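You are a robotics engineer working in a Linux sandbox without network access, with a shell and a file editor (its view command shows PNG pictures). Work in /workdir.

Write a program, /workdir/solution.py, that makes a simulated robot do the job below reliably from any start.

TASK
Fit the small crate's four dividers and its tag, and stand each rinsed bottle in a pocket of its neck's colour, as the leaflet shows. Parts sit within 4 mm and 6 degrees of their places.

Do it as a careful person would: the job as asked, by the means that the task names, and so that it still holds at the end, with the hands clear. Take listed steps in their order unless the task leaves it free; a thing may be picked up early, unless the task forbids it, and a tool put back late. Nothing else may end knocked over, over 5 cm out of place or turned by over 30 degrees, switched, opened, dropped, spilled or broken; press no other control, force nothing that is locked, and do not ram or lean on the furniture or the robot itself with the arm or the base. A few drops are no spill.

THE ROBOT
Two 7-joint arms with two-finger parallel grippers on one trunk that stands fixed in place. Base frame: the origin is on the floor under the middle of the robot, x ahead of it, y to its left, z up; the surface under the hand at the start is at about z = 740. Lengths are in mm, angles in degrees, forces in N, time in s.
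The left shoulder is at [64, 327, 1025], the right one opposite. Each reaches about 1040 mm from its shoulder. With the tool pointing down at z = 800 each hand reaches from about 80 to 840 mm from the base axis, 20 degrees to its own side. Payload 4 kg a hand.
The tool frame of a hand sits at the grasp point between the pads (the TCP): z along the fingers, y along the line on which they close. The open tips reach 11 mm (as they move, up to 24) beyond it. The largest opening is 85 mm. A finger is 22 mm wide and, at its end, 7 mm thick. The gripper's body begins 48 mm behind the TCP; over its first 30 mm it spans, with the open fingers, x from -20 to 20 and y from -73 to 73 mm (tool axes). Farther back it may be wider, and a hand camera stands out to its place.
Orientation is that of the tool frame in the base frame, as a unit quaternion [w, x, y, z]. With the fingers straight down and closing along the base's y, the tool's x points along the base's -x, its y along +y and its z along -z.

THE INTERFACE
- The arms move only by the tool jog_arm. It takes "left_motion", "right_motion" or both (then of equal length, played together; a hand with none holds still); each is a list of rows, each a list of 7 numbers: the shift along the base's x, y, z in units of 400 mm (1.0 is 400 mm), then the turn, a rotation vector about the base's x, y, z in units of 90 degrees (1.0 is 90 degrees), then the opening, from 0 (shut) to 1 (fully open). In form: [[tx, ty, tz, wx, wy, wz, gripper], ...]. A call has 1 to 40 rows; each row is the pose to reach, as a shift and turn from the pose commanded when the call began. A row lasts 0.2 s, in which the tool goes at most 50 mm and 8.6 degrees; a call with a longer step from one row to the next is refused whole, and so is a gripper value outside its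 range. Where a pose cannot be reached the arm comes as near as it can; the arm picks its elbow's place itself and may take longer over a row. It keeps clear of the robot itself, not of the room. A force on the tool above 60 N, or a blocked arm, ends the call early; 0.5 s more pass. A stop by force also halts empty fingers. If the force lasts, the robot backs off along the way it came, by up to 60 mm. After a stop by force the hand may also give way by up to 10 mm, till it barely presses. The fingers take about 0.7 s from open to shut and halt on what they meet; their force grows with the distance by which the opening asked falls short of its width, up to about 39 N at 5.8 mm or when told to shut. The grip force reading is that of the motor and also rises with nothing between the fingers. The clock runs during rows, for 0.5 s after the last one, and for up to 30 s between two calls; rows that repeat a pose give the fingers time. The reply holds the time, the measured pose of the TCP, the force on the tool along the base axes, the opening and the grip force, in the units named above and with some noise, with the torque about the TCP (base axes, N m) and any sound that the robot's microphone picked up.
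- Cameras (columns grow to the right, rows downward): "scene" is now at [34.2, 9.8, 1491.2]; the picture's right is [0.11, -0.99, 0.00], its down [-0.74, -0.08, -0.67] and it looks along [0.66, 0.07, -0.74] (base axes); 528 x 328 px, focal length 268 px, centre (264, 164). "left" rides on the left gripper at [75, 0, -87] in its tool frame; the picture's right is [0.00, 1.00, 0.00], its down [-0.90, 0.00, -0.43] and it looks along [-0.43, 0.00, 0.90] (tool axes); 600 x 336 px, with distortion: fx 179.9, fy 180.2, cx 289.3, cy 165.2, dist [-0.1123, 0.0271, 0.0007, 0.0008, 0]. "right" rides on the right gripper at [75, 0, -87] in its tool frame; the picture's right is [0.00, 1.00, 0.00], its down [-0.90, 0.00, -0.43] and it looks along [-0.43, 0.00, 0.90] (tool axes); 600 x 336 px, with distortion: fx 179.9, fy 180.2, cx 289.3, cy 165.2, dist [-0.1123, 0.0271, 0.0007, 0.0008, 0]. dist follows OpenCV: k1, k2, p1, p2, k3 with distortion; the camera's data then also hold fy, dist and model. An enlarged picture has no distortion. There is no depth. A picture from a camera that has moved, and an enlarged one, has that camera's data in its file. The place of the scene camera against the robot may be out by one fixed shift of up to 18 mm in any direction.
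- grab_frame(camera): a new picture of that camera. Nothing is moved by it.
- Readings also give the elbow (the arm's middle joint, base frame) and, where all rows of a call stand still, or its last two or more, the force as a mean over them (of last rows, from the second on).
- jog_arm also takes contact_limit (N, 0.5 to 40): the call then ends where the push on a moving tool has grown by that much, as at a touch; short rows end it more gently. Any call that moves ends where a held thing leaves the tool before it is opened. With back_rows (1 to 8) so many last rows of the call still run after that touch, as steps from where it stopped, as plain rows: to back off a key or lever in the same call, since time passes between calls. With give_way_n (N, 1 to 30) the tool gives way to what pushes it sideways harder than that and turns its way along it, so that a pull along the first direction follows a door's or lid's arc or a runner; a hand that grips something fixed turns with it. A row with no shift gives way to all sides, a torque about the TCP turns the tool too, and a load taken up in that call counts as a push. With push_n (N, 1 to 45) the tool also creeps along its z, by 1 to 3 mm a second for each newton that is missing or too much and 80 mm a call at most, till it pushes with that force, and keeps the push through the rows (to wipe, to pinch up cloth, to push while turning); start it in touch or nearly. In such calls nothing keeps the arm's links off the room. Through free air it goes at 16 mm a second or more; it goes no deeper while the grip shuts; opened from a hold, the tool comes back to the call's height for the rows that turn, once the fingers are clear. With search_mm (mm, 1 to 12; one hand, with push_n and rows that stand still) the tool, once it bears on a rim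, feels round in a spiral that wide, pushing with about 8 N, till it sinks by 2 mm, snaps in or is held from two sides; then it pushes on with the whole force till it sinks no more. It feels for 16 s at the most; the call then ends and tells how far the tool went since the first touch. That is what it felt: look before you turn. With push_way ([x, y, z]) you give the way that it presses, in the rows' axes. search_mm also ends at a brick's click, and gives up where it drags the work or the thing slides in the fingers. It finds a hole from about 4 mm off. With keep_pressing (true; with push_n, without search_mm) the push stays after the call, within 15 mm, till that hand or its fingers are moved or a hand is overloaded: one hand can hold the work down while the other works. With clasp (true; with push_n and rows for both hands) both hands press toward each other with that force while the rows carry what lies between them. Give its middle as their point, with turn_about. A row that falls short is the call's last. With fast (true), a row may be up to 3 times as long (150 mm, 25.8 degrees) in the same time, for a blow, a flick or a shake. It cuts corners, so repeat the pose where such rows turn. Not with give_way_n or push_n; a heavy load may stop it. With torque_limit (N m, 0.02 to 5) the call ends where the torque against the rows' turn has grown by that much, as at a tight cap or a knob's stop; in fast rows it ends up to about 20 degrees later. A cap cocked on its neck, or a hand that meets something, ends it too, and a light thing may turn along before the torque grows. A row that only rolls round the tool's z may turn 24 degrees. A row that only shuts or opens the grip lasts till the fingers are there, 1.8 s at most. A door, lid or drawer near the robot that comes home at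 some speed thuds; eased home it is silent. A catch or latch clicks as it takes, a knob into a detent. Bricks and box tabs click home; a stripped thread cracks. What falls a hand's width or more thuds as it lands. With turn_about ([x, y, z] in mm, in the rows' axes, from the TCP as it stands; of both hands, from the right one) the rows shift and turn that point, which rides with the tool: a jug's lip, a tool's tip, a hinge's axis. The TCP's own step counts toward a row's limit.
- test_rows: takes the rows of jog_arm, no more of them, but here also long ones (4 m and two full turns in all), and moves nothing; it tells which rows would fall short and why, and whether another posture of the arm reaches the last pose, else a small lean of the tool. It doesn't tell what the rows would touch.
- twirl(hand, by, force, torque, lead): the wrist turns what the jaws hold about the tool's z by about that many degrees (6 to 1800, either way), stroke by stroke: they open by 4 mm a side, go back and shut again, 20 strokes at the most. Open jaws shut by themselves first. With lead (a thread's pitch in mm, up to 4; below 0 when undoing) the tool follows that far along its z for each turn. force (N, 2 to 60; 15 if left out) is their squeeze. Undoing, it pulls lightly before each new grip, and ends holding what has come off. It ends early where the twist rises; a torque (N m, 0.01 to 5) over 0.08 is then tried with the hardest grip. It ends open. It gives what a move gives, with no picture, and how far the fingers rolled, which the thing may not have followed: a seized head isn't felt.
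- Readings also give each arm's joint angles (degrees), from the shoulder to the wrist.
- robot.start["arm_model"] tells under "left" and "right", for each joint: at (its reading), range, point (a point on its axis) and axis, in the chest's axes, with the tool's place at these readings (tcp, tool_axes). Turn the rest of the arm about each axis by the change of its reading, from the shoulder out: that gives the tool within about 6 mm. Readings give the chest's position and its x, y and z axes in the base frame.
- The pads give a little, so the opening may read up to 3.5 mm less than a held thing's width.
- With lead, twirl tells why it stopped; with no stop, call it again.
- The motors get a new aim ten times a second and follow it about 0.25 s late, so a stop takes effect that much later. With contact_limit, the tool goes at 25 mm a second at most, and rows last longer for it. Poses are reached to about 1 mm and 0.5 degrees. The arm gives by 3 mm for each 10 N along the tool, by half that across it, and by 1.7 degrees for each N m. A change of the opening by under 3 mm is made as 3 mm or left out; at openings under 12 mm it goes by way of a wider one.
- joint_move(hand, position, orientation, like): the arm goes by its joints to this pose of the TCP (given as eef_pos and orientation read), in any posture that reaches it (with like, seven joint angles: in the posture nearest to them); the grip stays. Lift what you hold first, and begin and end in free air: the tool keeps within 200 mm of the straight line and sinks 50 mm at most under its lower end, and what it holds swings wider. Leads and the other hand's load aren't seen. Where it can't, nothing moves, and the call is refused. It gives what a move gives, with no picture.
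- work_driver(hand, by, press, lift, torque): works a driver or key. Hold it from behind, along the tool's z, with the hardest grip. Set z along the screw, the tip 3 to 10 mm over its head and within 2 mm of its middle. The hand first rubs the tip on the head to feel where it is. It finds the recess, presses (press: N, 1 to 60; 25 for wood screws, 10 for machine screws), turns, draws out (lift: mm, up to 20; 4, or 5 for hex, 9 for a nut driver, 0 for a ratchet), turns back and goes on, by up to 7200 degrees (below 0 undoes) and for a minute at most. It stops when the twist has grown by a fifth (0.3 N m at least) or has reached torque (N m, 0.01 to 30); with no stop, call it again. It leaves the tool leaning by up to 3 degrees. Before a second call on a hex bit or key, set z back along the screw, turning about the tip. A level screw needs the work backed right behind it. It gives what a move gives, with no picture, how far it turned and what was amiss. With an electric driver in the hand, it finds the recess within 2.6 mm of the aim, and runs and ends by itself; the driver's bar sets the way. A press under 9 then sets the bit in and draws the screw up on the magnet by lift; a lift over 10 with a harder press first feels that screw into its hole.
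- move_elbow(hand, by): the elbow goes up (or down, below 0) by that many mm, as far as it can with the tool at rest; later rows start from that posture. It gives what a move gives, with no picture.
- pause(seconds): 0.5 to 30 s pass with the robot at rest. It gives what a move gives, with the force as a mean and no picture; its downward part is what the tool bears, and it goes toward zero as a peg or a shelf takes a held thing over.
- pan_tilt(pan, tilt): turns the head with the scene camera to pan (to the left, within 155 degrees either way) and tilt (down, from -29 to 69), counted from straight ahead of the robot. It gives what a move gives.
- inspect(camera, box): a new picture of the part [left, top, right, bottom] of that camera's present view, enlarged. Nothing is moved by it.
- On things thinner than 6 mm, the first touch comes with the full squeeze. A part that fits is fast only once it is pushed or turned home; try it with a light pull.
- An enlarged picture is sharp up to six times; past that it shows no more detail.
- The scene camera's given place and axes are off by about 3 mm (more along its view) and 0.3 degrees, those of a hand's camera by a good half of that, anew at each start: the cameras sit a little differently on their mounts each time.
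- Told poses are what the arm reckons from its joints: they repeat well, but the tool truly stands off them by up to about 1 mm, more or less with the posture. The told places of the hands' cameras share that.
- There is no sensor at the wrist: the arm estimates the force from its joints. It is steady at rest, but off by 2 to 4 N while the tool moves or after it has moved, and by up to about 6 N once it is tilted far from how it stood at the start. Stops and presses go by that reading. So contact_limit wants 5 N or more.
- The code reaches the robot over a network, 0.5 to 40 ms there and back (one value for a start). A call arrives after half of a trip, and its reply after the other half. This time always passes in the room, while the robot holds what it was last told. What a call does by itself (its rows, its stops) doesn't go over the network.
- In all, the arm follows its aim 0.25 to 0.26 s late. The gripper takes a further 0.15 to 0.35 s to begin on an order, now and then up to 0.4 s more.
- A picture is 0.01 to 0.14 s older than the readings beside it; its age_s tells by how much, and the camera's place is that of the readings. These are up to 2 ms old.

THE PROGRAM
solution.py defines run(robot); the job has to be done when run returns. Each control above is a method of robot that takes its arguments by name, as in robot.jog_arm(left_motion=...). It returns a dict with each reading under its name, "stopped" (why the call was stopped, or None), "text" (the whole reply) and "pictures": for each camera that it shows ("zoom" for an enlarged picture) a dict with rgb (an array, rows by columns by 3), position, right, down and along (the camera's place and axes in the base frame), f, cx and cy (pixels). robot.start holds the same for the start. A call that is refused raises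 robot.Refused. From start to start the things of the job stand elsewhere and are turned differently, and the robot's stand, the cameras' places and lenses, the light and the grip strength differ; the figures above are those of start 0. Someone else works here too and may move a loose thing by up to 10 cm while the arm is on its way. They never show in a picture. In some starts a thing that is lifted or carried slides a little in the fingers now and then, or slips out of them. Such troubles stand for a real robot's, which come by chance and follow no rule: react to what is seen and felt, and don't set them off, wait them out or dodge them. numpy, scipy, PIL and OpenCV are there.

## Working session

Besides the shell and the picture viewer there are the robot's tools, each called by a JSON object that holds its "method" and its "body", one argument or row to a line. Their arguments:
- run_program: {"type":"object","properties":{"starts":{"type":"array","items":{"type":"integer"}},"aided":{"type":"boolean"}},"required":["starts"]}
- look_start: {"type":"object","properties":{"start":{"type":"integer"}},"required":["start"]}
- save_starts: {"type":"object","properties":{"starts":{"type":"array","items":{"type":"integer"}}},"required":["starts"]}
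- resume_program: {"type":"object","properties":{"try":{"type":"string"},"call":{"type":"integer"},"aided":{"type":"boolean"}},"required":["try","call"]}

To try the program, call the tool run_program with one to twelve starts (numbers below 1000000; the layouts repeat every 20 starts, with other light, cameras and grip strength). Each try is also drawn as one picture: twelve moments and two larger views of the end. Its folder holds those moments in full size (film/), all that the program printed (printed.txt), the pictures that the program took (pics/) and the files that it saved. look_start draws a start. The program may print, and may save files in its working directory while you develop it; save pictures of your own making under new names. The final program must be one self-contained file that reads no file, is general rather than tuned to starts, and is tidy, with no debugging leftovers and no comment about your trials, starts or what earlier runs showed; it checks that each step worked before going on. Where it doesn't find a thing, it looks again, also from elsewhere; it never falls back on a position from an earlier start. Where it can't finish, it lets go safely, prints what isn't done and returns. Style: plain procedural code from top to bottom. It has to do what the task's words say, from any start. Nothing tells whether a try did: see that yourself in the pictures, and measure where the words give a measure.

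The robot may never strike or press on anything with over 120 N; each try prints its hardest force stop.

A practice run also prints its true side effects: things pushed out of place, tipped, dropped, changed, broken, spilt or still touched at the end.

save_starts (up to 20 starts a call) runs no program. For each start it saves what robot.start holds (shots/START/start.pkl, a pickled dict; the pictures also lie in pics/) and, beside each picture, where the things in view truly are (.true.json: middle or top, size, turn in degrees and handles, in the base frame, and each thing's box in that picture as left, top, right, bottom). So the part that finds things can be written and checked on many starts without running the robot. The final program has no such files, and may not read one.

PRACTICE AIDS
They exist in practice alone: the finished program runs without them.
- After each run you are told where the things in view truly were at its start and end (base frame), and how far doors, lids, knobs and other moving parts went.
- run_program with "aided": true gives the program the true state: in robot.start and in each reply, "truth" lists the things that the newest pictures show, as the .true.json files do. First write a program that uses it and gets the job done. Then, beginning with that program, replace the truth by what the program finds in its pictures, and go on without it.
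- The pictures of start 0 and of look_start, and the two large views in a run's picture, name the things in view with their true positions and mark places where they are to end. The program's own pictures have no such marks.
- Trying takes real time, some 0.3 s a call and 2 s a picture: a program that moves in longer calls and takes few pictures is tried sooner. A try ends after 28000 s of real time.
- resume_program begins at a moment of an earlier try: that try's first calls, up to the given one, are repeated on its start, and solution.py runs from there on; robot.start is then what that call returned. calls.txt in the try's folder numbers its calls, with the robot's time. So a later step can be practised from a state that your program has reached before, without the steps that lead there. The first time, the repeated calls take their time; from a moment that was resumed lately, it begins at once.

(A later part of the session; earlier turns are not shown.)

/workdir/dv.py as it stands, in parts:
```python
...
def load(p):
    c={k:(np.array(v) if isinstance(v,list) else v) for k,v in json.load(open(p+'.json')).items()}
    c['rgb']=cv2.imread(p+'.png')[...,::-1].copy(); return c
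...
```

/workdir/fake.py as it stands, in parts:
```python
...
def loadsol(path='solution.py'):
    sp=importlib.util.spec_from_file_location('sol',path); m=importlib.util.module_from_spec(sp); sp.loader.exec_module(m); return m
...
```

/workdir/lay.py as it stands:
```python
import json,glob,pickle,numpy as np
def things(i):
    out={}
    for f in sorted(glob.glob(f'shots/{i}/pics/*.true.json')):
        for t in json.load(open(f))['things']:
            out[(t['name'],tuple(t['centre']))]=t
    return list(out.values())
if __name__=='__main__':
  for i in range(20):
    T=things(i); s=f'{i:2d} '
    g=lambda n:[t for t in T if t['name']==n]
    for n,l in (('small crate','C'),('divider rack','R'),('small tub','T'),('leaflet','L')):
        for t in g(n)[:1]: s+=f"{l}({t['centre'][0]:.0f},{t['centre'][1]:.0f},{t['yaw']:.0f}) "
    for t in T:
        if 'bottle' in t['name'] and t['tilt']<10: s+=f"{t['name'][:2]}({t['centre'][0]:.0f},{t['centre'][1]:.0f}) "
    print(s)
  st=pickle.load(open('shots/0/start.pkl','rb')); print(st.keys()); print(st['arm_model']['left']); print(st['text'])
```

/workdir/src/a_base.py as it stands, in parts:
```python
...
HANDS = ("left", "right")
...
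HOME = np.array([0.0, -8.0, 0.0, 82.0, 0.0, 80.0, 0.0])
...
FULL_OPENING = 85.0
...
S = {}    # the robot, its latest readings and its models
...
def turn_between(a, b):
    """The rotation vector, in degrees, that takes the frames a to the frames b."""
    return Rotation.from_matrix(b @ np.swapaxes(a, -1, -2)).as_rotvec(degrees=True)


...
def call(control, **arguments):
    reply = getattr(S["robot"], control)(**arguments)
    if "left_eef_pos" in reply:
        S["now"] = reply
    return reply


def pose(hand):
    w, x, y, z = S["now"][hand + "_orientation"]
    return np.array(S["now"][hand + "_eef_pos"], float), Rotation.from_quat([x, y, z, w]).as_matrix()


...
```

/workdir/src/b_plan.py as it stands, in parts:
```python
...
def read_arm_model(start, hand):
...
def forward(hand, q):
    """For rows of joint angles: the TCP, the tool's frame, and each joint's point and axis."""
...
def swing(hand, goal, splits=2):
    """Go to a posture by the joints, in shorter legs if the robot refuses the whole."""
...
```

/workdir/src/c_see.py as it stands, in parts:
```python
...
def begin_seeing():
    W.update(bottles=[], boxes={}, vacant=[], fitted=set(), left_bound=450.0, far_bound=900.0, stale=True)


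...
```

View /workdir/v/a.png

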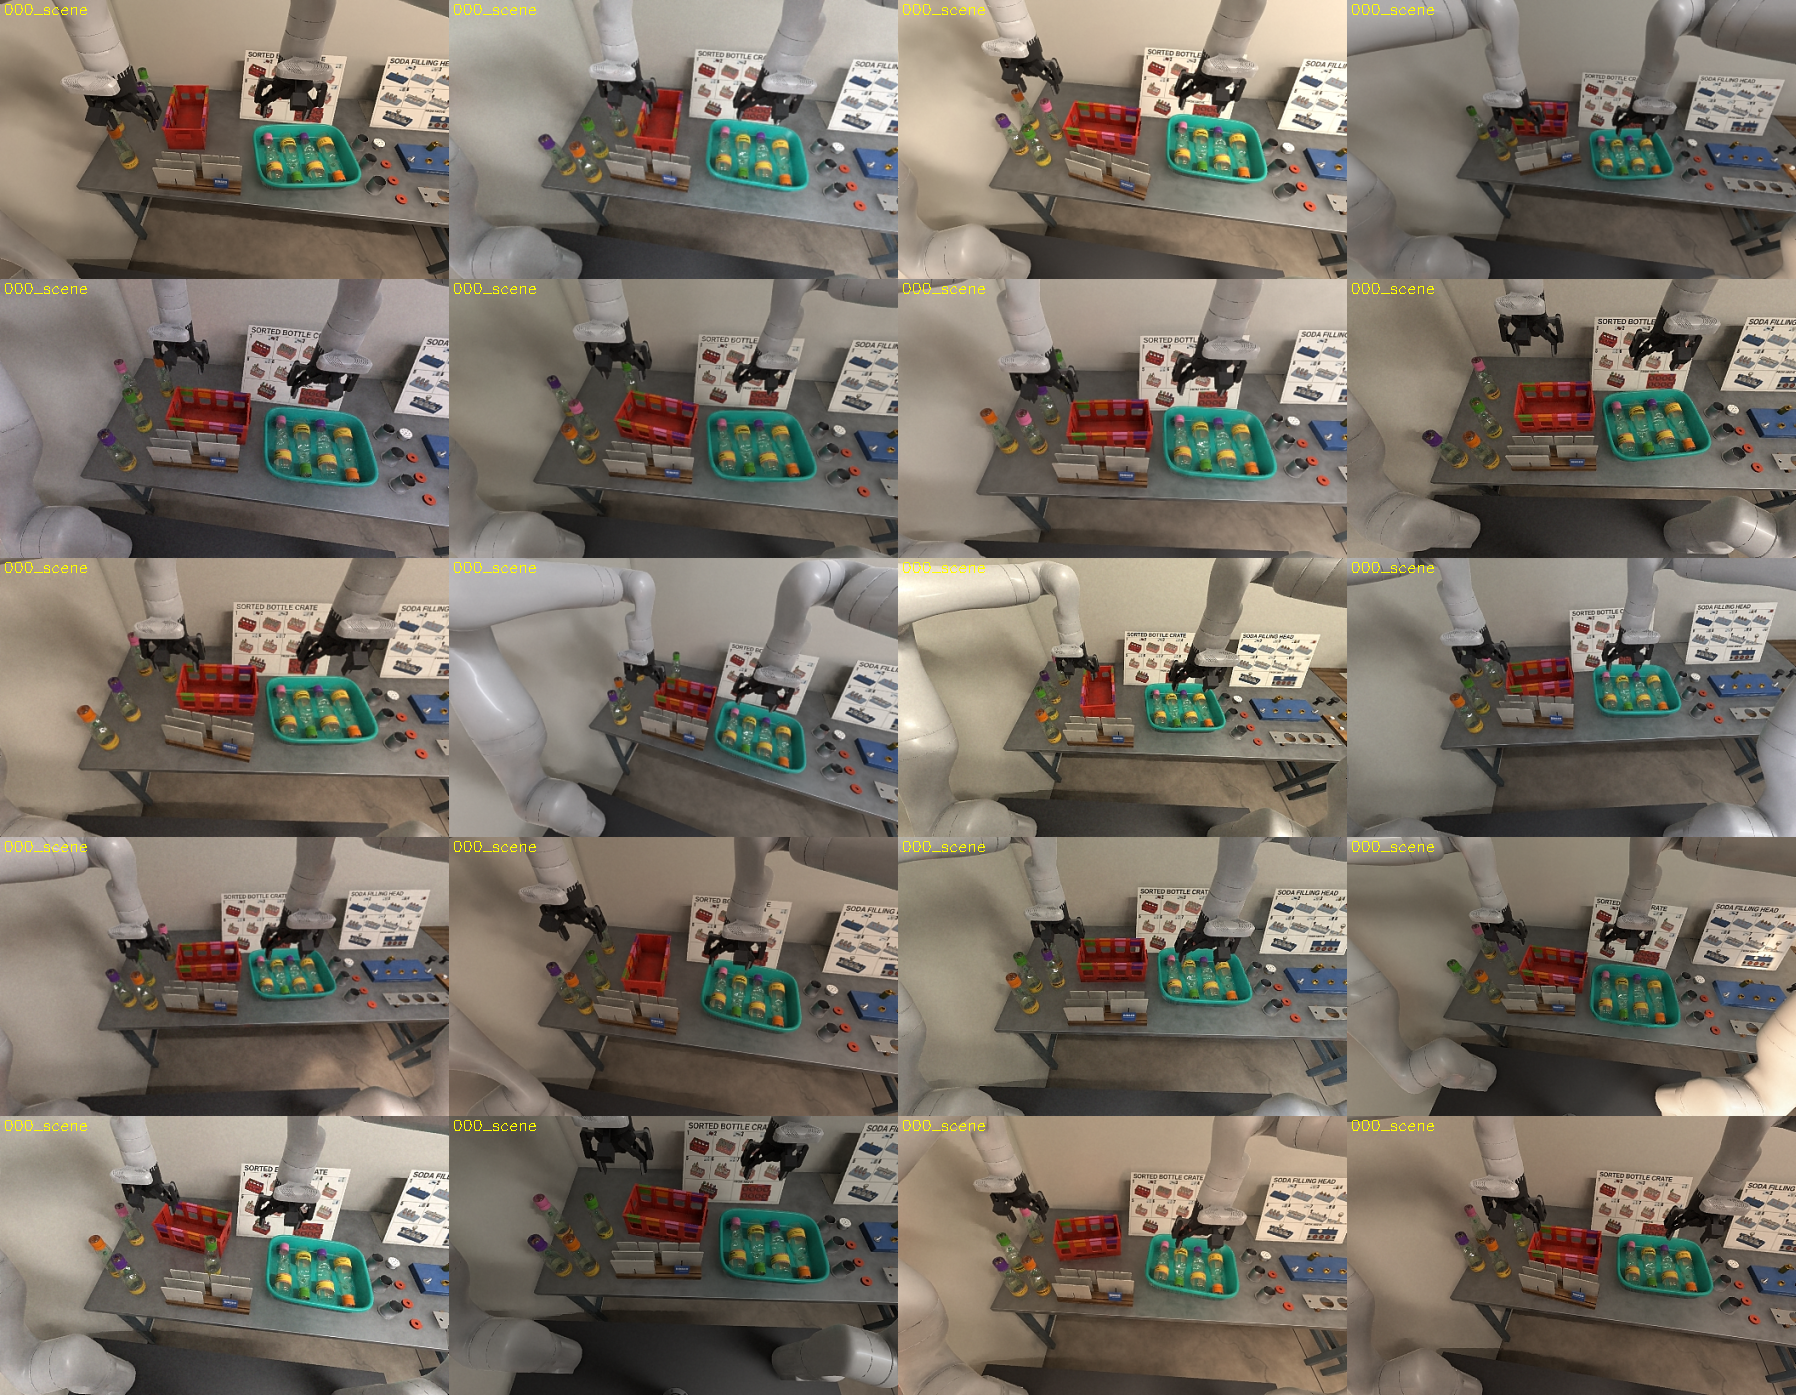

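```bash
cd /workdir && awk '/===== green bottle 1/,/===== orange bottle 1/' runs/008_start1/printed.txt | cut -c1-170 | head -70; head -5 runs/008_start1/calls.txt | cut -c1-300
```

```text
===== green bottle 1 t 255.7 cpu 6
  #204 t=257.1 jog l p=[660.7, 187.9, 1042.9] F=[1.5, -0.8, -0.2] M=[0.18, 0.22, -0.01] o=0.0 q=[11, 47, -8, 36, 6, 98, -2]  
CHOOSE left 196 -> 2 cost 15.3 prior 9.0 [-59.5 -11.5 -44.9 120.7 -19.   42.   21.1]
  #205 t=259.4 jog l p=[661.1, 187.9, 1042.2] F=[1.5, -0.9, -0.3] M=[0.19, 0.21, -0.01] o=56.4 q=[11, 47, -8, 35, 6, 98, -2]  
  #206 t=263.9 joi l p=[426.9, 352.1, 1040.5] F=[1.2, 0.2, 0.8] M=[0.24, 0.21, 0.32] o=56.4 q=[-57, -11, -42, 121, -18, 42, 20]  
  #207 t=265.0 jog l p=[427.2, 351.8, 1021.5] F=[1.0, -0.2, 0.7] M=[0.2, 0.14, 0.22] o=56.4 q=[-57, -9, -45, 124, -17, 37, 19]  
BOTTLE green [461.0, 354.0, 854.0] 79.0 0 change [0. 0. 0.]
  #211 t=267.4 jog l p=[447.4, 353.3, 981.7] F=[0.7, 0.5, -0.7] M=[0.02, 0.1, 0.23] o=56.4 q=[-58, 1, -54, 126, 1, 26, 0]  
  #212 t=269.1 jog l p=[461.1, 353.4, 955.3] F=[1.0, -0.6, 0.6] M=[0.15, 0.11, 0.19] o=56.4 q=[-48, 8, -48, 128, 19, 21, -18] lim 
  #213 t=270.0 jog l p=[461.5, 354.5, 955.4] F=[0.5, -0.8, 0.5] M=[0.13, 0.0, 0.23] o=56.4 q=[-48, 8, -48, 128, 19, 21, -18]  
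  #214 t=270.9 jog l p=[460.1, 353.9, 954.3] F=[1.3, -0.3, 0.6] M=[0.2, 0.2, 0.25] o=56.4 q=[-48, 8, -48, 128, 19, 21, -18]  
  #215 t=272.8 jog l p=[460.3, 353.9, 954.5] F=[1.3, 0.2, 0.9] M=[0.04, 0.23, 0.15] o=35.9 q=[-47, 8, -48, 127, 19, 21, -18]  
  #216 t=274.7 jog l p=[460.2, 353.8, 1095.4] F=[1.1, -0.2, -5.1] M=[0.04, 0.13, -0.02] o=35.9 q=[-61, -8, -49, 108, -13, 51, 14]  
  #217 t=278.2 jog l p=[672.3, 8.1, 1094.0] F=[0.6, 1.4, -3.2] M=[-0.07, 0.28, -0.04] o=35.9 q=[6, 42, -52, 56, 42, 69, -21]  
CRATE [663.9 116.6  76. ] change [0. 0. 0.] [('green-necked bottle', [675.0, 8.0, 994.0], 47.0, 2)]
  #221 t=280.4 jog l p=[673.0, 7.8, 1080.9] F=[0.4, 0.7, -4.1] M=[0.02, 0.07, 0.02] o=35.9 q=[6, 42, -52, 58, 42, 67, -21]  
  #222 t=281.3 jog l p=[672.1, 7.9, 1081.0] F=[1.1, 0.1, -3.5] M=[0.12, 0.22, -0.04] o=35.9 q=[6, 43, -52, 57, 41, 68, -21]  
  #223 t=282.2 jog l p=[671.7, 7.4, 1081.3] F=[1.2, -0.1, -4.3] M=[0.14, 0.18, 0.2] o=35.9 q=[6, 42, -52, 58, 42, 67, -22]  
  #224 t=284.3 jog l p=[672.4, 8.8, 1066.4] F=[0.8, 0.1, -3.5] M=[-0.01, 0.07, 0.2] o=35.9 q=[6, 42, -51, 60, 42, 65, -23] lim 
  #225 t=289.6 jog l p=[672.9, 7.4, 961.1] F=[1.7, 0.6, -1.7] M=[0.03, 0.2, 0.17] o=35.9 q=[5, 47, -47, 72, 47, 51, -29] lim stopped in row 6 (left hand): the force on th
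  #226 t=290.9 jog l p=[672.9, 7.4, 961.2] F=[1.3, 0.5, 0.1] M=[0.01, 0.14, 0.1] o=56.4 q=[5, 47, -47, 72, 47, 51, -29]  
  #227 t=292.5 jog l p=[672.1, 6.7, 1031.1] F=[0.6, -0.3, -1.3] M=[0.01, 0.03, 0.08] o=56.4 q=[5, 44, -49, 64, 42, 60, -24]  
BOTTLE green [677.0, 7.0, 860.0] 47.0 0 change [ 4.7 -0.9  0. ]
===== green bottle 2 t 293.5 cpu 7
  #231 t=294.6 jog l p=[672.4, 6.8, 1041.1] F=[1.2, 1.2, -0.9] M=[-0.11, 0.06, 0.03] o=56.4 q=[6, 43, -50, 63, 42, 61, -23]  
CHOOSE right 72 -> 2 cost 8.9 prior 0.0 [-22.7  42.3 -75.5  75.5  40.7  91.3 130.1]
  #232 t=297.3 jog r p=[439.8, -328.5, 1250.0] F=[-0.5, 1.1, -0.1] M=[-0.06, -0.11, -0.21] o=68.0 q=[-1, -8, -1, 82, -1, 80, 1]  
  #233 t=304.5 joi r p=[524.2, -213.5, 1042.3] F=[0.1, 2.5, 0.6] M=[-0.32, 0.03, 0.01] o=68.4 q=[-22, 41, -74, 75, 40, 91, 131]  
  #234 t=306.2 jog r p=[523.9, -214.1, 921.4] F=[-1.0, 1.2, -0.1] M=[-0.23, -0.19, -0.04] o=68.0 q=[-23, 48, -69, 89, 46, 75, 125]  
BOTTLE green [530.0, -214.0, 772.0] 87.0 90 change [0. 0. 0.]
  #238 t=308.6 jog r p=[543.6, -214.6, 845.5] F=[-1.2, 1.2, -0.4] M=[-0.13, -0.25, 0.18] o=68.0 q=[-20, 55, -63, 91, 52, 68, 123]  
  #239 t=309.9 jog r p=[543.7, -214.6, 806.4] F=[0.0, 2.2, -1.0] M=[-0.19, -0.03, 0.1] o=68.4 q=[-19, 58, -61, 93, 56, 64, 120]  
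  #240 t=310.8 jog r p=[543.5, -214.8, 806.4] F=[-0.5, 1.3, -0.2] M=[-0.14, -0.1, 0.09] o=68.4 q=[-19, 58, -61, 93, 56, 64, 120]  
  #241 t=311.7 jog r p=[544.6, -215.1, 805.2] F=[-1.1, 2.0, -0.8] M=[-0.16, -0.25, 0.02] o=68.4 q=[-19, 58, -61, 93, 56, 64, 120]  
  #242 t=313.4 jog r p=[543.9, -213.8, 775.8] F=[-0.7, 0.7, -0.1] M=[-0.22, 0.03, 0.11] o=68.0 q=[-18, 61, -58, 94, 58, 61, 118] lim 
  #243 t=314.3 jog r p=[543.9, -214.6, 776.4] F=[-0.1, 1.5, -0.6] M=[-0.23, 0.15, 0.03] o=68.0 q=[-18, 61, -58, 94, 58, 61, 118]  
  #244 t=316.1 jog r p=[544.0, -214.9, 776.5] F=[-0.2, 1.9, -0.5] M=[-0.25, 0.12, 0.02] o=58.3 q=[-18, 61, -58, 94, 58, 61, 118]  
  #245 t=318.0 jog r p=[544.2, -214.5, 950.6] F=[0.3, 0.5, -5.7] M=[0.0, -0.07, 0.02] o=58.3 q=[-21, 48, -69, 83, 45, 80, 128]  
  #246 t=322.6 jog r p=[380.1, -41.1, 949.4] F=[-1.5, 3.2, -4.1] M=[0.02, 0.05, -0.02] o=58.3 q=[-41, 92, -75, 108, -8, 44, 110]  
CHOOSE left 84 -> 1 cost 11.0 prior 4.7 [ 47.9  21.9 -19.6  65.5  21.2  92.6 -84.9]
  #247 t=326.8 joi l p=[361.8, -43.9, 1137.1] F=[1.4, 0.5, 0.4] M=[-0.08, 0.14, 0.14] o=56.4 q=[48, 22, -20, 65, 22, 93, -85]  
  #248 t=327.9 jog l p=[361.7, -43.4, 1137.6] F=[0.1, -0.4, 0.8] M=[0.07, 0.32, 0.2] o=56.4 q=[48, 22, -20, 65, 21, 93, -85]  
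BOTTLE green [378.0, -36.0, 964.0] 20.0 0 change [-0.7  1.3  0.6]
  #252 t=330.3 jog l p=[372.0, -38.7, 1093.7] F=[0.7, -0.2, 0.9] M=[-0.15, 0.07, 0.05] o=56.4 q=[46, 22, -20, 73, 21, 85, -86]  
  #253 t=331.2 jog l p=[370.3, -39.4, 1094.0] F=[1.7, -0.2, 0.1] M=[-0.07, 0.12, -0.02] o=56.4 q=[46, 22, -20, 73, 21, 85, -86]  
  #254 t=332.1 jog l p=[371.9, -38.8, 1094.0] F=[-0.3, 0.1, -0.2] M=[-0.09, -0.19, 0.01] o=56.4 q=[46, 22, -20, 73, 21, 85, -86]  
  #255 t=333.8 jog l p=[377.8, -35.8, 1065.3] F=[0.6, -1.3, 1.6] M=[0.1, 0.17, 0.17] o=56.4 q=[45, 23, -19, 77, 22, 80, -86] lim 
  #256 t=334.8 jog l p=[379.2, -36.1, 1065.2] F=[-0.2, -0.6, 0.5] M=[0.01, 0.03, 0.05] o=56.4 q=[45, 23, -19, 77, 21, 80, -86]  
  #257 t=335.7 jog l p=[377.1, -36.2, 1065.3] F=[1.0, 0.1, -0.1] M=[0.04, 0.23, 0.16] o=56.4 q=[45, 23, -19, 77, 22, 80, -87]  
  #258 t=337.5 jog l p=[377.3, -35.9, 1064.3] F=[0.4, 0.4, 0.1] M=[-0.17, 0.1, 0.08] o=35.5 q=[46, 23, -19, 77, 22, 80, -87]  
  #259 t=338.9 jog r p=[379.8, -40.3, 949.8] F=[-0.8, 3.3, 0.3] M=[0.11, 0.11, 0.12] o=85.1 q=[-41, 92, -75, 108, -8, 44, 110]  
  #260 t=340.6 jog r p=[414.3, -135.0, 949.8] F=[-3.5, 4.8, -0.1] M=[0.29, 0.15, -0.26] o=85.1 q=[-50, 90, -74, 99, -6, 61, 108]  
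  #261 t=341.7 jog l p=[377.3, -35.8, 1096.1] F=[0.2, -0.2, -5.2] M=[0.26, 0.12, 0.05] o=35.5 q=[46, 22, -19, 73, 21, 85, -85]  
  #262 t=344.2 jog l p=[605.0, 24.1, 1094.9] F=[0.0, 0.5, -4.3] M=[0.1, 0.04, 0.12] o=35.5 q=[17, 37, -28, 51, 19, 82, -10]  
CRATE [663.9 116.6  76. ] change [0. 0. 0.] [('green-necked bottle', [604.0, 24.0, 994.0], -29.0, 2)]
  #266 t=346.4 jog l p=[605.1, 24.3, 1081.0] F=[1.4, -0.2, -3.5] M=[0.16, 0.19, 0.15] o=35.5 q=[17, 37, -28, 54, 19, 79, -10]  
  #267 t=348.5 jog l p=[605.5, 25.5, 1067.3] F=[0.4, 0.3, -4.6] M=[0.07, -0.01, 0.16] o=35.5 q=[16, 37, -28, 56, 19, 77, -10] lim 
  #268 t=353.7 jog l p=[605.1, 24.1, 961.5] F=[1.0, 0.5, -2.4] M=[0.14, 0.3, 0.07] o=35.5 q=[15, 40, -26, 71, 20, 60, -13] lim stopped in row 6 (left hand): the force on 
  #269 t=355.2 jog l p=[605.0, 24.1, 961.6] F=[1.4, 0.6, -0.3] M=[0.13, 0.34, 0.04] o=56.4 q=[15, 39, -26, 72, 20, 59, -13]  
  #270 t=356.8 jog l p=[604.5, 24.4, 1031.7] F=[1.7, -0.1, -1.1] M=[0.12, 0.4, -0.05] o=56.4 q=[16, 37, -27, 63, 18, 70, -11]  
BOTTLE green [600.0, 23.0, 860.0] -30.0 0 change [-5.4 -1.6  0. ]
  #274 t=359.3 jog r p=[413.9, -134.9, 1076.9] F=[-3.0, 5.7, -0.4] M=[0.19, 0.13, -0.18] o=85.1 q=[-51, 78, -83, 100, -15, 63, 100]  
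  #275 t=367.0 joi r p=[439.6, -328.5, 1249.9] F=[-1.0, 1.3, -1.0] M=[-0.05, -0.1, -0.19] o=85.1 q=[-4, -8, -3, 82, -1, 80, 1]  
===== orange bottle 1 t 367.0 cpu 9
1 7.9 s joint_move
2 15.8 s joint_move
3 17.1 s pan_tilt
4 18.1 s pause
5 18.1 s grab_frame
```

```bash
cd /workdir && cat > src/probe1.py <<'EOF'


def run(robot):
    np.set_printoptions(precision=2, suppress=True, linewidth=200)
    S.update(robot=robot, now=robot.start, load=dict.fromkeys(HANDS), grip=dict.fromkeys(HANDS, FULL_OPENING),
             arm={hand: read_arm_model(robot.start, hand) for hand in HANDS})
    begin_seeing()
    swing("left", HOME)
    p, R = forward("left", HOME)[:2]; p, R = p[0], R[0]
    def show(tag):
        m = pose("left"); print(tag, m[0] - p, turn_between(R, m[1]), S["now"]["stopped"])
    def go(tag, d, n=2, **k):
        nonlocal p
        d = np.array(d, float)
        rows = [[*(d * min(1, (i + 1) / max(1, math.ceil(np.linalg.norm(d) / 30))) / 400).tolist(), 0, 0, 0, 1.0] for i in range(max(n, math.ceil(np.linalg.norm(d) / 30)))]
        call("jog_arm", left_motion=rows, **k); p = p + d; show(tag)
    show("joint")
    go("big", [100, -100, -150])
    for i in range(4): go("zero", [0, 0, 0])
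    for i in range(6): go("tiny", [0.02, 0, 0])
    for i in range(6): go("0.3", [0.3, 0, 0])
    for i in range(6): go("z3", [0, 0, 3 * (-1) ** i])
    for i in range(6): go("z3 long", [0, 0, 3 * (-1) ** i], n=8)
    for i in range(6): go("z3 lim", [0, 0, 3 * (-1) ** i], contact_limit=7.0)
    for i in range(6): go("z30", [0, 0, 30 * (-1) ** i], n=1)
    for i in range(2): call("pause", seconds=1.0); show("pause")
EOF
cat src/a_base.py src/b_plan.py src/c_see.py src/probe1.py > solution.py && python3 -m py_compile solution.py
```

```text
(no output)
```

{"method": "run_program", "body": {
  "starts": [1],
  "aided": true
}}

```text
start 1: the program ran to its end; ended at 57 s after 44 calls; force stops 0; side effects: none; picture: runs/009_start1/film.png
truly, at the start (base frame, mm): small crate middle [639.0, 139.0, 800.0], turned 1.0 degrees; long divider middle [438.0, 137.0, 803.0], turned -94.0 degrees; short divider middle [409.0, 219.0, 803.0], turned -94.0 degrees; short divider middle [399.0, 59.0, 803.0], turned -94.0 degrees; short divider middle [375.0, 221.0, 803.0], turned -94.0 degrees; crate tag middle [365.0, 61.0, 785.0], turned -94.0 degrees; green-necked bottle middle [530.0, -214.0, 772.0], turned 87.0 degrees; green-necked bottle middle [461.0, 354.0, 854.0], turned 79.0 degrees; orange-necked bottle middle [521.0, -366.0, 772.0], turned -93.0 degrees; orange-necked bottle middle [356.0, 345.0, 854.0], turned 171.0 degrees; pink-necked bottle middle [542.0, -139.0, 772.0], turned 87.0 degrees; pink-necked bottle middle [577.0, 305.0, 854.0], turned 96.0 degrees; purple-necked bottle middle [533.0, -291.0, 772.0], turned 87.0 degrees; purple-necked bottle middle [371.0, 453.0, 854.0], turned -125.0 degrees; divider rack middle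 [404.0, 139.0, 753.0], turned -94.0 degrees; small tub middle [532.0, -253.0, 775.0], turned -93.0 degrees
truly, at the end (base frame, mm): small crate middle [639.0, 139.0, 800.0], turned 1.0 degrees; long divider middle [438.0, 137.0, 803.0], turned -94.0 degrees; short divider middle [409.0, 219.0, 803.0], turned -94.0 degrees; short divider middle [399.0, 59.0, 803.0], turned -94.0 degrees; short divider middle [375.0, 221.0, 803.0], turned -94.0 degrees; crate tag middle [365.0, 61.0, 785.0], turned -94.0 degrees; green-necked bottle middle [530.0, -214.0, 772.0], turned 87.0 degrees; green-necked bottle middle [461.0, 354.0, 854.0], turned 79.0 degrees; orange-necked bottle middle [521.0, -366.0, 772.0], turned -93.0 degrees; orange-necked bottle middle [356.0, 345.0, 854.0], turned 171.0 degrees; pink-necked bottle middle [542.0, -139.0, 772.0], turned 87.0 degrees; pink-necked bottle middle [577.0, 305.0, 854.0], turned 96.0 degrees; purple-necked bottle middle [533.0, -291.0, 772.0], turned 87.0 degrees; purple-necked bottle middle [371.0, 453.0, 854.0], turned -125.0 degrees; small tub middle [532.0, -253.0, 775.0], turned -93.0 degrees; divider rack middle [404.0, 139.0, 753.0], turned -94.0 degrees
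joint [0.04 0.33 0.63] [ 0.02 -0.24 -0.13] None
big [-0.26  0.33  0.63] [ 0.02 -0.24 -0.13] None
zero [-0.26  0.43  0.53] [ 0.13 -0.24 -0.1 ] None
zero [-0.26  0.43  0.53] [ 0.13 -0.24 -0.1 ] None
zero [-0.26  0.33  0.53] [ 0.13 -0.24 -0.1 ] None
zero [-0.26  0.33  0.53] [ 0.13 -0.24 -0.1 ] None
tiny [-0.38  0.33  0.53] [ 0.13 -0.24 -0.1 ] None
tiny [-0.3   0.33  0.53] [ 0.13 -0.24 -0.1 ] None
tiny [-0.32  0.33  0.53] [ 0.13 -0.24 -0.1 ] None
tiny [-0.44  0.33  0.53] [ 0.13 -0.24 -0.1 ] None
tiny [-0.36  0.33  0.53] [ 0.13 -0.24 -0.1 ] None
tiny [-0.38  0.33  0.53] [ 0.13 -0.24 -0.1 ] None
0.3 [-0.18  0.23  0.33] [ 0.13 -0.24 -0.1 ] None
0.3 [-0.48  0.33  0.33] [ 0.13 -0.24 -0.1 ] None
0.3 [0.12 0.33 0.33] [ 0.13 -0.24 -0.1 ] None
0.3 [-0.28  0.33  0.33] [ 0.13 -0.24 -0.1 ] None
0.3 [-0.58  0.33  0.33] [ 0.13 -0.24 -0.1 ] None
0.3 [0.32 0.33 0.23] [ 0.13 -0.24 -0.1 ] None
z3 [0.12 0.43 0.33] [ 0.02 -0.24 -0.13] None
z3 [0.22 0.33 0.13] [ 0.13 -0.13 -0.1 ] None
z3 [ 0.22  0.33 -0.17] [ 0.02 -0.24 -0.13] None
z3 [0.22 0.03 0.13] [ 0.13 -0.24 -0.1 ] None
z3 [0.12 0.13 0.43] [ 0.02 -0.24 -0.13] None
z3 [ 0.32  0.23 -0.37] [ 0.13 -0.13 -0.1 ] None
z3 long [ 0.32  0.03 -0.07] [ 0.13 -0.24 -0.1 ] None
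z3 long [ 0.52 -0.07 -0.17] [ 0.13 -0.24 -0.1 ] None
z3 long [ 0.22  0.03 -0.07] [ 0.13 -0.24 -0.1 ] None
z3 long [0.32 0.13 0.43] [ 0.13 -0.24 -0.1 ] None
z3 long [ 0.52  0.03 -0.47] [ 0.13 -0.24 -0.1 ] None
z3 long [-0.28  0.33 -0.17] [ 0.13 -0.24 -0.1 ] None
z3 lim [-0.18  0.23  0.33] [ 0.02 -0.24 -0.13] None
z3 lim [-0.18  0.23 -0.17] [ 0.13 -0.13 -0.1 ] None
z3 lim [-0.08  0.03  0.23] [ 0.02 -0.24 -0.13] None
z3 lim [-0.18  0.13 -0.37] [ 0.13 -0.13 -0.1 ] None
z3 lim [ 0.02 -0.17  0.43] [ 0.02 -0.24 -0.13] None
z3 lim [ 0.02 -0.07 -0.67] [ 0.13 -0.13 -0.1 ] None
z30 [-0.28  0.23  0.53] [ 0.02 -0.24 -0.13] None
z30 [0.12 0.03 0.53] [-0.   -0.24 -0.02] None
z30 [-0.28  0.13  0.23] [ 0.13 -0.24 -0.1 ] None
z30 [-0.08  0.03 -0.57] [ 0.13 -0.24 -0.1 ] None
z30 [-0.48  0.23  0.73] [ 0.13 -0.24 -0.1 ] None
z30 [-0.18  0.03 -0.37] [ 0.13 -0.24 -0.1 ] None
pause [-0.28  0.03 -0.17] [ 0.13 -0.24 -0.1 ] None
pause [-0.28  0.03 -0.17] [ 0.13 -0.24 -0.1 ] None
```

```bash
cd /workdir
grep -n "Setback" runs/008_start*/printed.txt; awk '/===== the tag/,0' runs/008_start7/printed.txt | cut -c1-175 | head -36; awk '/===== short divider 1/,/===== short divider 2/' runs/008_start7/printed.txt | cut -c1-150 | tail -14
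```

```text
runs/008_start1/printed.txt:471:Setback with the tag: the tag is not seated
runs/008_start7/printed.txt:415:Setback with the tag: the right hand fell short
===== the tag t 642.0 cpu 13
  #461 t=643.1 jog l p=[459.2, -34.2, 1041.6] F=[-1.1, 1.1, -0.6] M=[-0.22, -0.14, 0.03] o=56.2 q=[32, 23, -16, 81, 8, 63, -6]  
  #462 t=646.0 joi l p=[439.5, 328.5, 1249.8] F=[-1.7, 1.4, 3.7] M=[-0.26, 0.02, 0.05] o=56.2 q=[0, -8, 0, 82, 0, 80, 0]  
CHOOSE left 12 -> None cost 1000.0 prior None None
CHOOSE right 12 -> 6 cost 24.8 prior 2.5 [ 41.5  16.8  -9.6  88.6  -4.9  81.4 -48.9]
CHOOSE right 12 -> 6 cost 24.8 prior 2.5 [ 41.5  16.8  -9.6  88.6  -4.9  81.4 -48.9]
  #463 t=648.2 jog r p=[439.1, -328.7, 1249.6] F=[1.2, -1.1, -0.4] M=[-0.17, -0.02, 0.24] o=61.9 q=[-4, -8, -3, 82, -1, 80, 1]  
  #464 t=651.4 joi r p=[283.1, -13.5, 1042.1] F=[0.9, -2.0, -1.7] M=[0.38, 0.19, 0.07] o=61.9 q=[41, 17, -10, 89, -5, 81, -49]  
  #465 t=652.9 jog r p=[284.0, -14.0, 908.2] F=[2.5, -0.2, -1.0] M=[0.07, 0.36, 0.23] o=61.9 q=[41, 25, -10, 104, -4, 58, -48]  
TAG [265. -14. -89.] change [0. 0. 0.] 0
  #469 t=655.5 jog r p=[272.7, -14.0, 849.0] F=[1.5, -1.2, 0.1] M=[0.1, 0.16, 0.0] o=61.9 q=[43, 30, -10, 109, -4, 48, -48]  
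  #470 t=656.4 jog r p=[274.3, -14.1, 850.1] F=[1.7, -1.0, -0.7] M=[-0.02, 0.25, -0.05] o=61.9 q=[42, 30, -10, 109, -4, 48, -48]  
  #471 t=657.4 jog r p=[273.2, -13.9, 848.9] F=[1.7, 0.6, -1.2] M=[-0.15, 0.14, -0.07] o=61.9 q=[43, 30, -10, 109, -4, 48, -48]  
  #472 t=659.1 jog r p=[267.9, -13.5, 820.7] F=[3.1, -1.6, -0.6] M=[0.09, 0.33, 0.07] o=61.9 q=[43, 33, -10, 111, -3, 43, -48] lim 
  #473 t=660.0 jog r p=[267.8, -13.6, 819.3] F=[2.0, -1.1, 0.1] M=[0.01, 0.17, 0.08] o=61.9 q=[43, 33, -10, 112, -4, 42, -48]  
  #474 t=660.9 jog r p=[268.1, -14.8, 820.4] F=[2.3, -0.3, -1.0] M=[-0.11, 0.25, 0.0] o=61.9 q=[43, 33, -10, 111, -4, 43, -48]  
  #475 t=662.9 jog r p=[268.6, -13.9, 820.7] F=[2.1, -0.2, -0.5] M=[-0.16, 0.13, 0.01] o=50.2 q=[43, 33, -10, 111, -4, 43, -48]  
  #476 t=665.3 jog r p=[267.9, -14.6, 1060.1] F=[0.6, -0.8, -1.6] M=[0.07, 0.07, 0.05] o=50.2 q=[42, 15, -11, 88, -5, 84, -51]  
  #477 t=669.3 jog r p=[497.8, -107.4, 1060.1] F=[1.1, 0.5, -1.7] M=[0.0, 0.3, -0.21] o=50.2 q=[29, 22, 12, 77, -14, 78, -102]  
  #478 t=671.1 jog r p=[496.4, -77.5, 939.3] F=[-0.5, -1.1, -1.0] M=[0.07, -0.28, 0.18] o=50.2 q=[31, 29, 10, 89, -17, 60, -101]  
CRATE [488.8  71.5 -87. ] change [0. 0. 0.] [('crate tag', [497.0, -75.0, 904.0], -176.0, 0)]
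  #482 t=673.3 jog r p=[497.3, -77.1, 932.3] F=[-1.3, -3.8, 20.3] M=[0.15, 0.58, 0.4] o=50.2 q=[30, 30, 10, 90, -17, 59, -100]  
Setback with the tag: the right hand fell short
  #483 t=674.4 jog r p=[497.3, -77.0, 932.4] F=[2.4, -0.7, 8.0] M=[0.22, 0.22, 0.35] o=50.2 q=[31, 30, 10, 90, -17, 59, -101]  
  #484 t=676.3 jog r p=[497.1, -108.9, 1056.0] F=[1.9, -1.5, -1.5] M=[0.19, 0.42, 0.21] o=50.2 q=[29, 23, 12, 77, -14, 79, -102]  
  #485 t=680.8 jog r p=[267.5, -13.4, 1059.6] F=[0.2, 0.3, -0.6] M=[0.01, -0.05, 0.02] o=50.2 q=[42, 15, -11, 88, -5, 84, -51]  
  #486 t=691.2 jog r p=[268.5, -13.8, 824.4] F=[1.6, -1.2, 0.0] M=[-0.01, 0.09, 0.11] o=50.2 q=[43, 33, -10, 110, -3, 44, -49] lim stopped in row 12 (right hand): the force on
  #487 t=692.6 jog r p=[268.5, -13.7, 824.4] F=[1.8, -1.0, -0.7] M=[-0.02, 0.09, 0.11] o=61.6 q=[43, 33, -10, 110, -3, 44, -49]  
  #488 t=693.9 jog r p=[268.8, -13.8, 885.1] F=[1.6, -1.2, -0.6] M=[0.14, 0.22, -0.23] o=61.6 q=[43, 26, -10, 107, -4, 54, -49]  
  #489 t=695.6 jog r p=[268.7, -13.9, 1041.4] F=[2.2, -1.6, -0.8] M=[0.39, 0.08, -0.24] o=61.6 q=[42, 16, -11, 90, -5, 81, -51]  
  #490 t=698.9 joi r p=[439.4, -328.8, 1250.3] F=[-0.3, -0.8, 0.1] M=[0.03, 0.08, 0.1] o=61.6 q=[4, -8, 3, 82, 1, 80, -1]  
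SURVEY [488.8  71.5 -87. ] 0 8 450.0 reach [135.7]
CHOOSE left 12 -> None cost 1000.0 prior None None
CHOOSE right 12 -> 6 cost 26.6 prior 2.5 [ 41.6  16.7  -9.7  88.7  -4.9  81.3 -49. ]
CHOOSE right 12 -> 6 cost 26.6 prior 2.5 [ 41.6  16.7  -9.7  88.7  -4.9  81.3 -49. ]
  #508 t=710.3 joi r p=[282.1, -13.6, 1041.7] F=[1.5, -0.3, 0.1] M=[0.05, 0.32, -0.02] o=61.6 q=[41, 17, -11, 89, -5, 81, -49]  
  #78 t=93.1 jog l p=[485.5, 140.0, 972.7] F=[0.0, 1.1, 0.8] M=[-0.26, 0.07, 0.1] o=2.7 q=[-5, 32, -47, 87, 25, 71, 131]  
  #79 t=94.0 jog l p=[484.8, 140.6, 971.5] F=[0.0, 0.5, 0.8] M=[-0.06, 0.08, 0.19] o=2.7 q=[-5, 33, -47, 87, 25, 71, 132]  
  #80 t=96.0 jog l p=[485.7, 140.7, 958.5] F=[-0.2, 1.3, 1.2] M=[-0.32, 0.01, 0.19] o=2.7 q=[-5, 33, -47, 89, 25, 68, 131] lim 
  #81 t=99.4 jog l p=[484.9, 140.5, 885.2] F=[0.1, 0.0, 1.9] M=[-0.05, -0.05, 0.11] o=2.7 q=[-3, 38, -43, 96, 30, 58, 126] lim 
  #82 t=100.7 jog l p=[484.8, 140.5, 886.0] F=[-0.2, 0.3, 1.5] M=[-0.11, -0.03, 0.02] o=23.9 q=[-3, 39, -43, 95, 30, 59, 127]  
  #83 t=101.8 jog l p=[484.8, 140.0, 905.6] F=[0.0, 0.9, -1.2] M=[-0.12, 0.07, -0.1] o=23.9 q=[-3, 37, -44, 93, 29, 62, 128]  
  #84 t=103.4 jog l p=[484.8, 140.0, 905.9] F=[0.1, 0.7, -1.2] M=[-0.1, 0.1, -0.12] o=0.0 q=[-3, 37, -44, 93, 29, 62, 128]  
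  #85 t=104.5 jog l p=[485.4, 140.6, 905.8] F=[0.6, 0.6, -1.1] M=[-0.17, 0.11, -0.11] o=0.0 q=[-4, 37, -44, 94, 29, 61, 128]  
  #86 t=107.0 jog l p=[485.4, 139.4, 879.9] F=[0.0, -0.1, 1.5] M=[-0.02, 0.05, 0.19] o=0.0 q=[-3, 39, -43, 96, 30, 58, 126] lim stopped in row 9 (left
  #87 t=108.1 jog l p=[485.1, 140.9, 909.7] F=[-0.3, -0.5, -2.1] M=[0.08, 0.02, 0.07] o=0.0 q=[-4, 36, -45, 94, 28, 62, 128]  
  #88 t=109.4 jog l p=[485.0, 140.2, 980.0] F=[-0.9, 0.8, 0.0] M=[-0.26, -0.11, 0.03] o=0.0 q=[-5, 32, -48, 86, 24, 72, 132]  
CRATE [488.8  71.5 -87. ] change [0. 0. 0.] [('short divider', [485.0, 141.0, 801.0], -177.0, 0)]
IN [485.0, 141.0, 801.0] -177.0 0 groove [485.2 140.4   3. ]
===== short divider 2 t 110.5 cpu 2
```

```bash
cd /workdir && export OMP_NUM_THREADS=1 && python3 lay.py | head -20 | cut -c1-200; python3 - <<'EOF'
import fake,pickle,numpy as np
m=fake.loadsol(); st=pickle.load(open('shots/0/start.pkl','rb'))
m.S['arm']={h:m.read_arm_model(st,h) for h in m.HANDS}
for q in ([0,-8,0,82,0,80,0],[0,-10,0,76,0,88,0],[0,-12,0,75,0,91,0],[0,-12,0,72,0,94,0]):
    p,R,pts,_=m.forward('left',np.array(q,float)); print(q,p.round(),R[0][:,2].round(2),pts[0,3].round(),pts[0,5].round())
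print(m.S['arm']['left']['range'])
EOF
```

```text
 0 C(759,243,-175) R(476,143,-89) T(608,-231,-82) gr(847,444) or(507,419) pi(675,543) pu(746,417) 
 1 C(639,139,1) R(404,139,-94) T(532,-253,-93) gr(461,354) or(356,345) pi(577,305) pu(371,453) 
 2 C(595,151,-92) R(396,101,-101) T(567,-290,-93) gr(424,366) or(590,477) pi(553,354) pu(459,470) 
 3 C(778,255,-87) R(535,170,-69) T(598,-209,-82) gr(641,549) or(612,385) pi(737,480) pu(520,393) 
 4 C(528,128,-90) R(377,157,-88) T(463,-257,-89) gr(465,379) or(648,339) pi(598,467) pu(307,382) 
 5 C(520,119,-100) T(461,-258,-86) L(774,-224,-89) gr(678,265) or(352,365) pi(450,383) pu(556,507) 
 6 C(547,58,-87) R(386,78,-92) T(502,-315,-93) gr(780,279) or(463,424) pi(463,316) pu(593,297) 
 7 C(489,67,-87) R(298,67,-89) T(434,-303,-83) gr(390,302) or(273,287) pi(573,347) pu(273,398) 
 8 C(604,35,-91) R(410,62,-102) T(535,-330,-88) gr(691,245) or(384,401) pi(725,361) pu(494,354) 
 9 C(679,171,-90) R(494,175,-90) T(589,-192,-94) gr(837,278) or(550,463) pi(790,499) pu(465,442) 
10 C(658,140,-174) R(425,106,-90) T(593,-287,-88) gr(519,360) or(401,313) pi(755,361) pu(620,375) 
11 C(694,102,-84) R(519,110,-95) T(636,-322,-92) gr(563,355) or(472,362) pi(711,321) pu(788,434) 
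12 C(702,43,-88) R(501,73,-96) T(640,-328,-89) gr(612,324) or(491,290) pi(777,250) pu(505,381) 
13 C(669,218,3) R(432,209,-91) T(584,-207,-97) gr(543,394) or(431,416) pi(762,445) pu(467,497) 
14 C(671,57,-88) R(426,68,-89) T(606,-322,-92) gr(532,378) or(435,367) pi(658,317) pu(559,289) 
15 C(528,134,-94) R(359,174,-86) T(440,-221,-90) gr(392,497) or(359,377) pi(602,497) pu(514,348) 
16 C(630,214,79) R(346,103,-91) T(479,-283,-94) gr(443,102) or(403,462) pi(557,445) pu(342,365) 
17 C(559,43,-100) T(446,-330,-94) L(782,-222,-90) gr(489,282) or(335,304) pi(480,434) pu(330,397) 
18 C(706,203,-79) T(583,-251,-99) gr(535,478) or(433,346) pi(705,459) pu(422,437) 
19 C(617,112,-90) R(447,113,-97) T(612,-287,-90) gr(660,328) or(484,361) pi(648,518) pu(495,477) 
[0, -8, 0, 82, 0, 80, 0] [[ 439.  328. 1250.]] [ 0.44 -0.   -0.9 ] [   2.  335. 1441.] [ 304.  329. 1528.]
[0, -10, 0, 76, 0, 88, 0] [[ 410.  328. 1289.]] [ 0.44  0.   -0.9 ] [ -13.  335. 1439.] [ 274.  329. 1567.]
[0, -12, 0, 75, 0, 91, 0] [[ 388.  328. 1301.]] [ 0.44  0.   -0.9 ] [ -27.  335. 1436.] [ 253.  329. 1579.]
[0, -12, 0, 72, 0, 94, 0] [[ 380.  328. 1315.]] [ 0.44  0.   -0.9 ] [ -27.  335. 1436.] [ 245.  329. 1594.]
[[-175.  175.]
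 [-126.  126.]
 [-175.  175.]
 [   2.  145.]
 [-175.  175.]
 [-117.  117.]
 [-175.  175.]]
```

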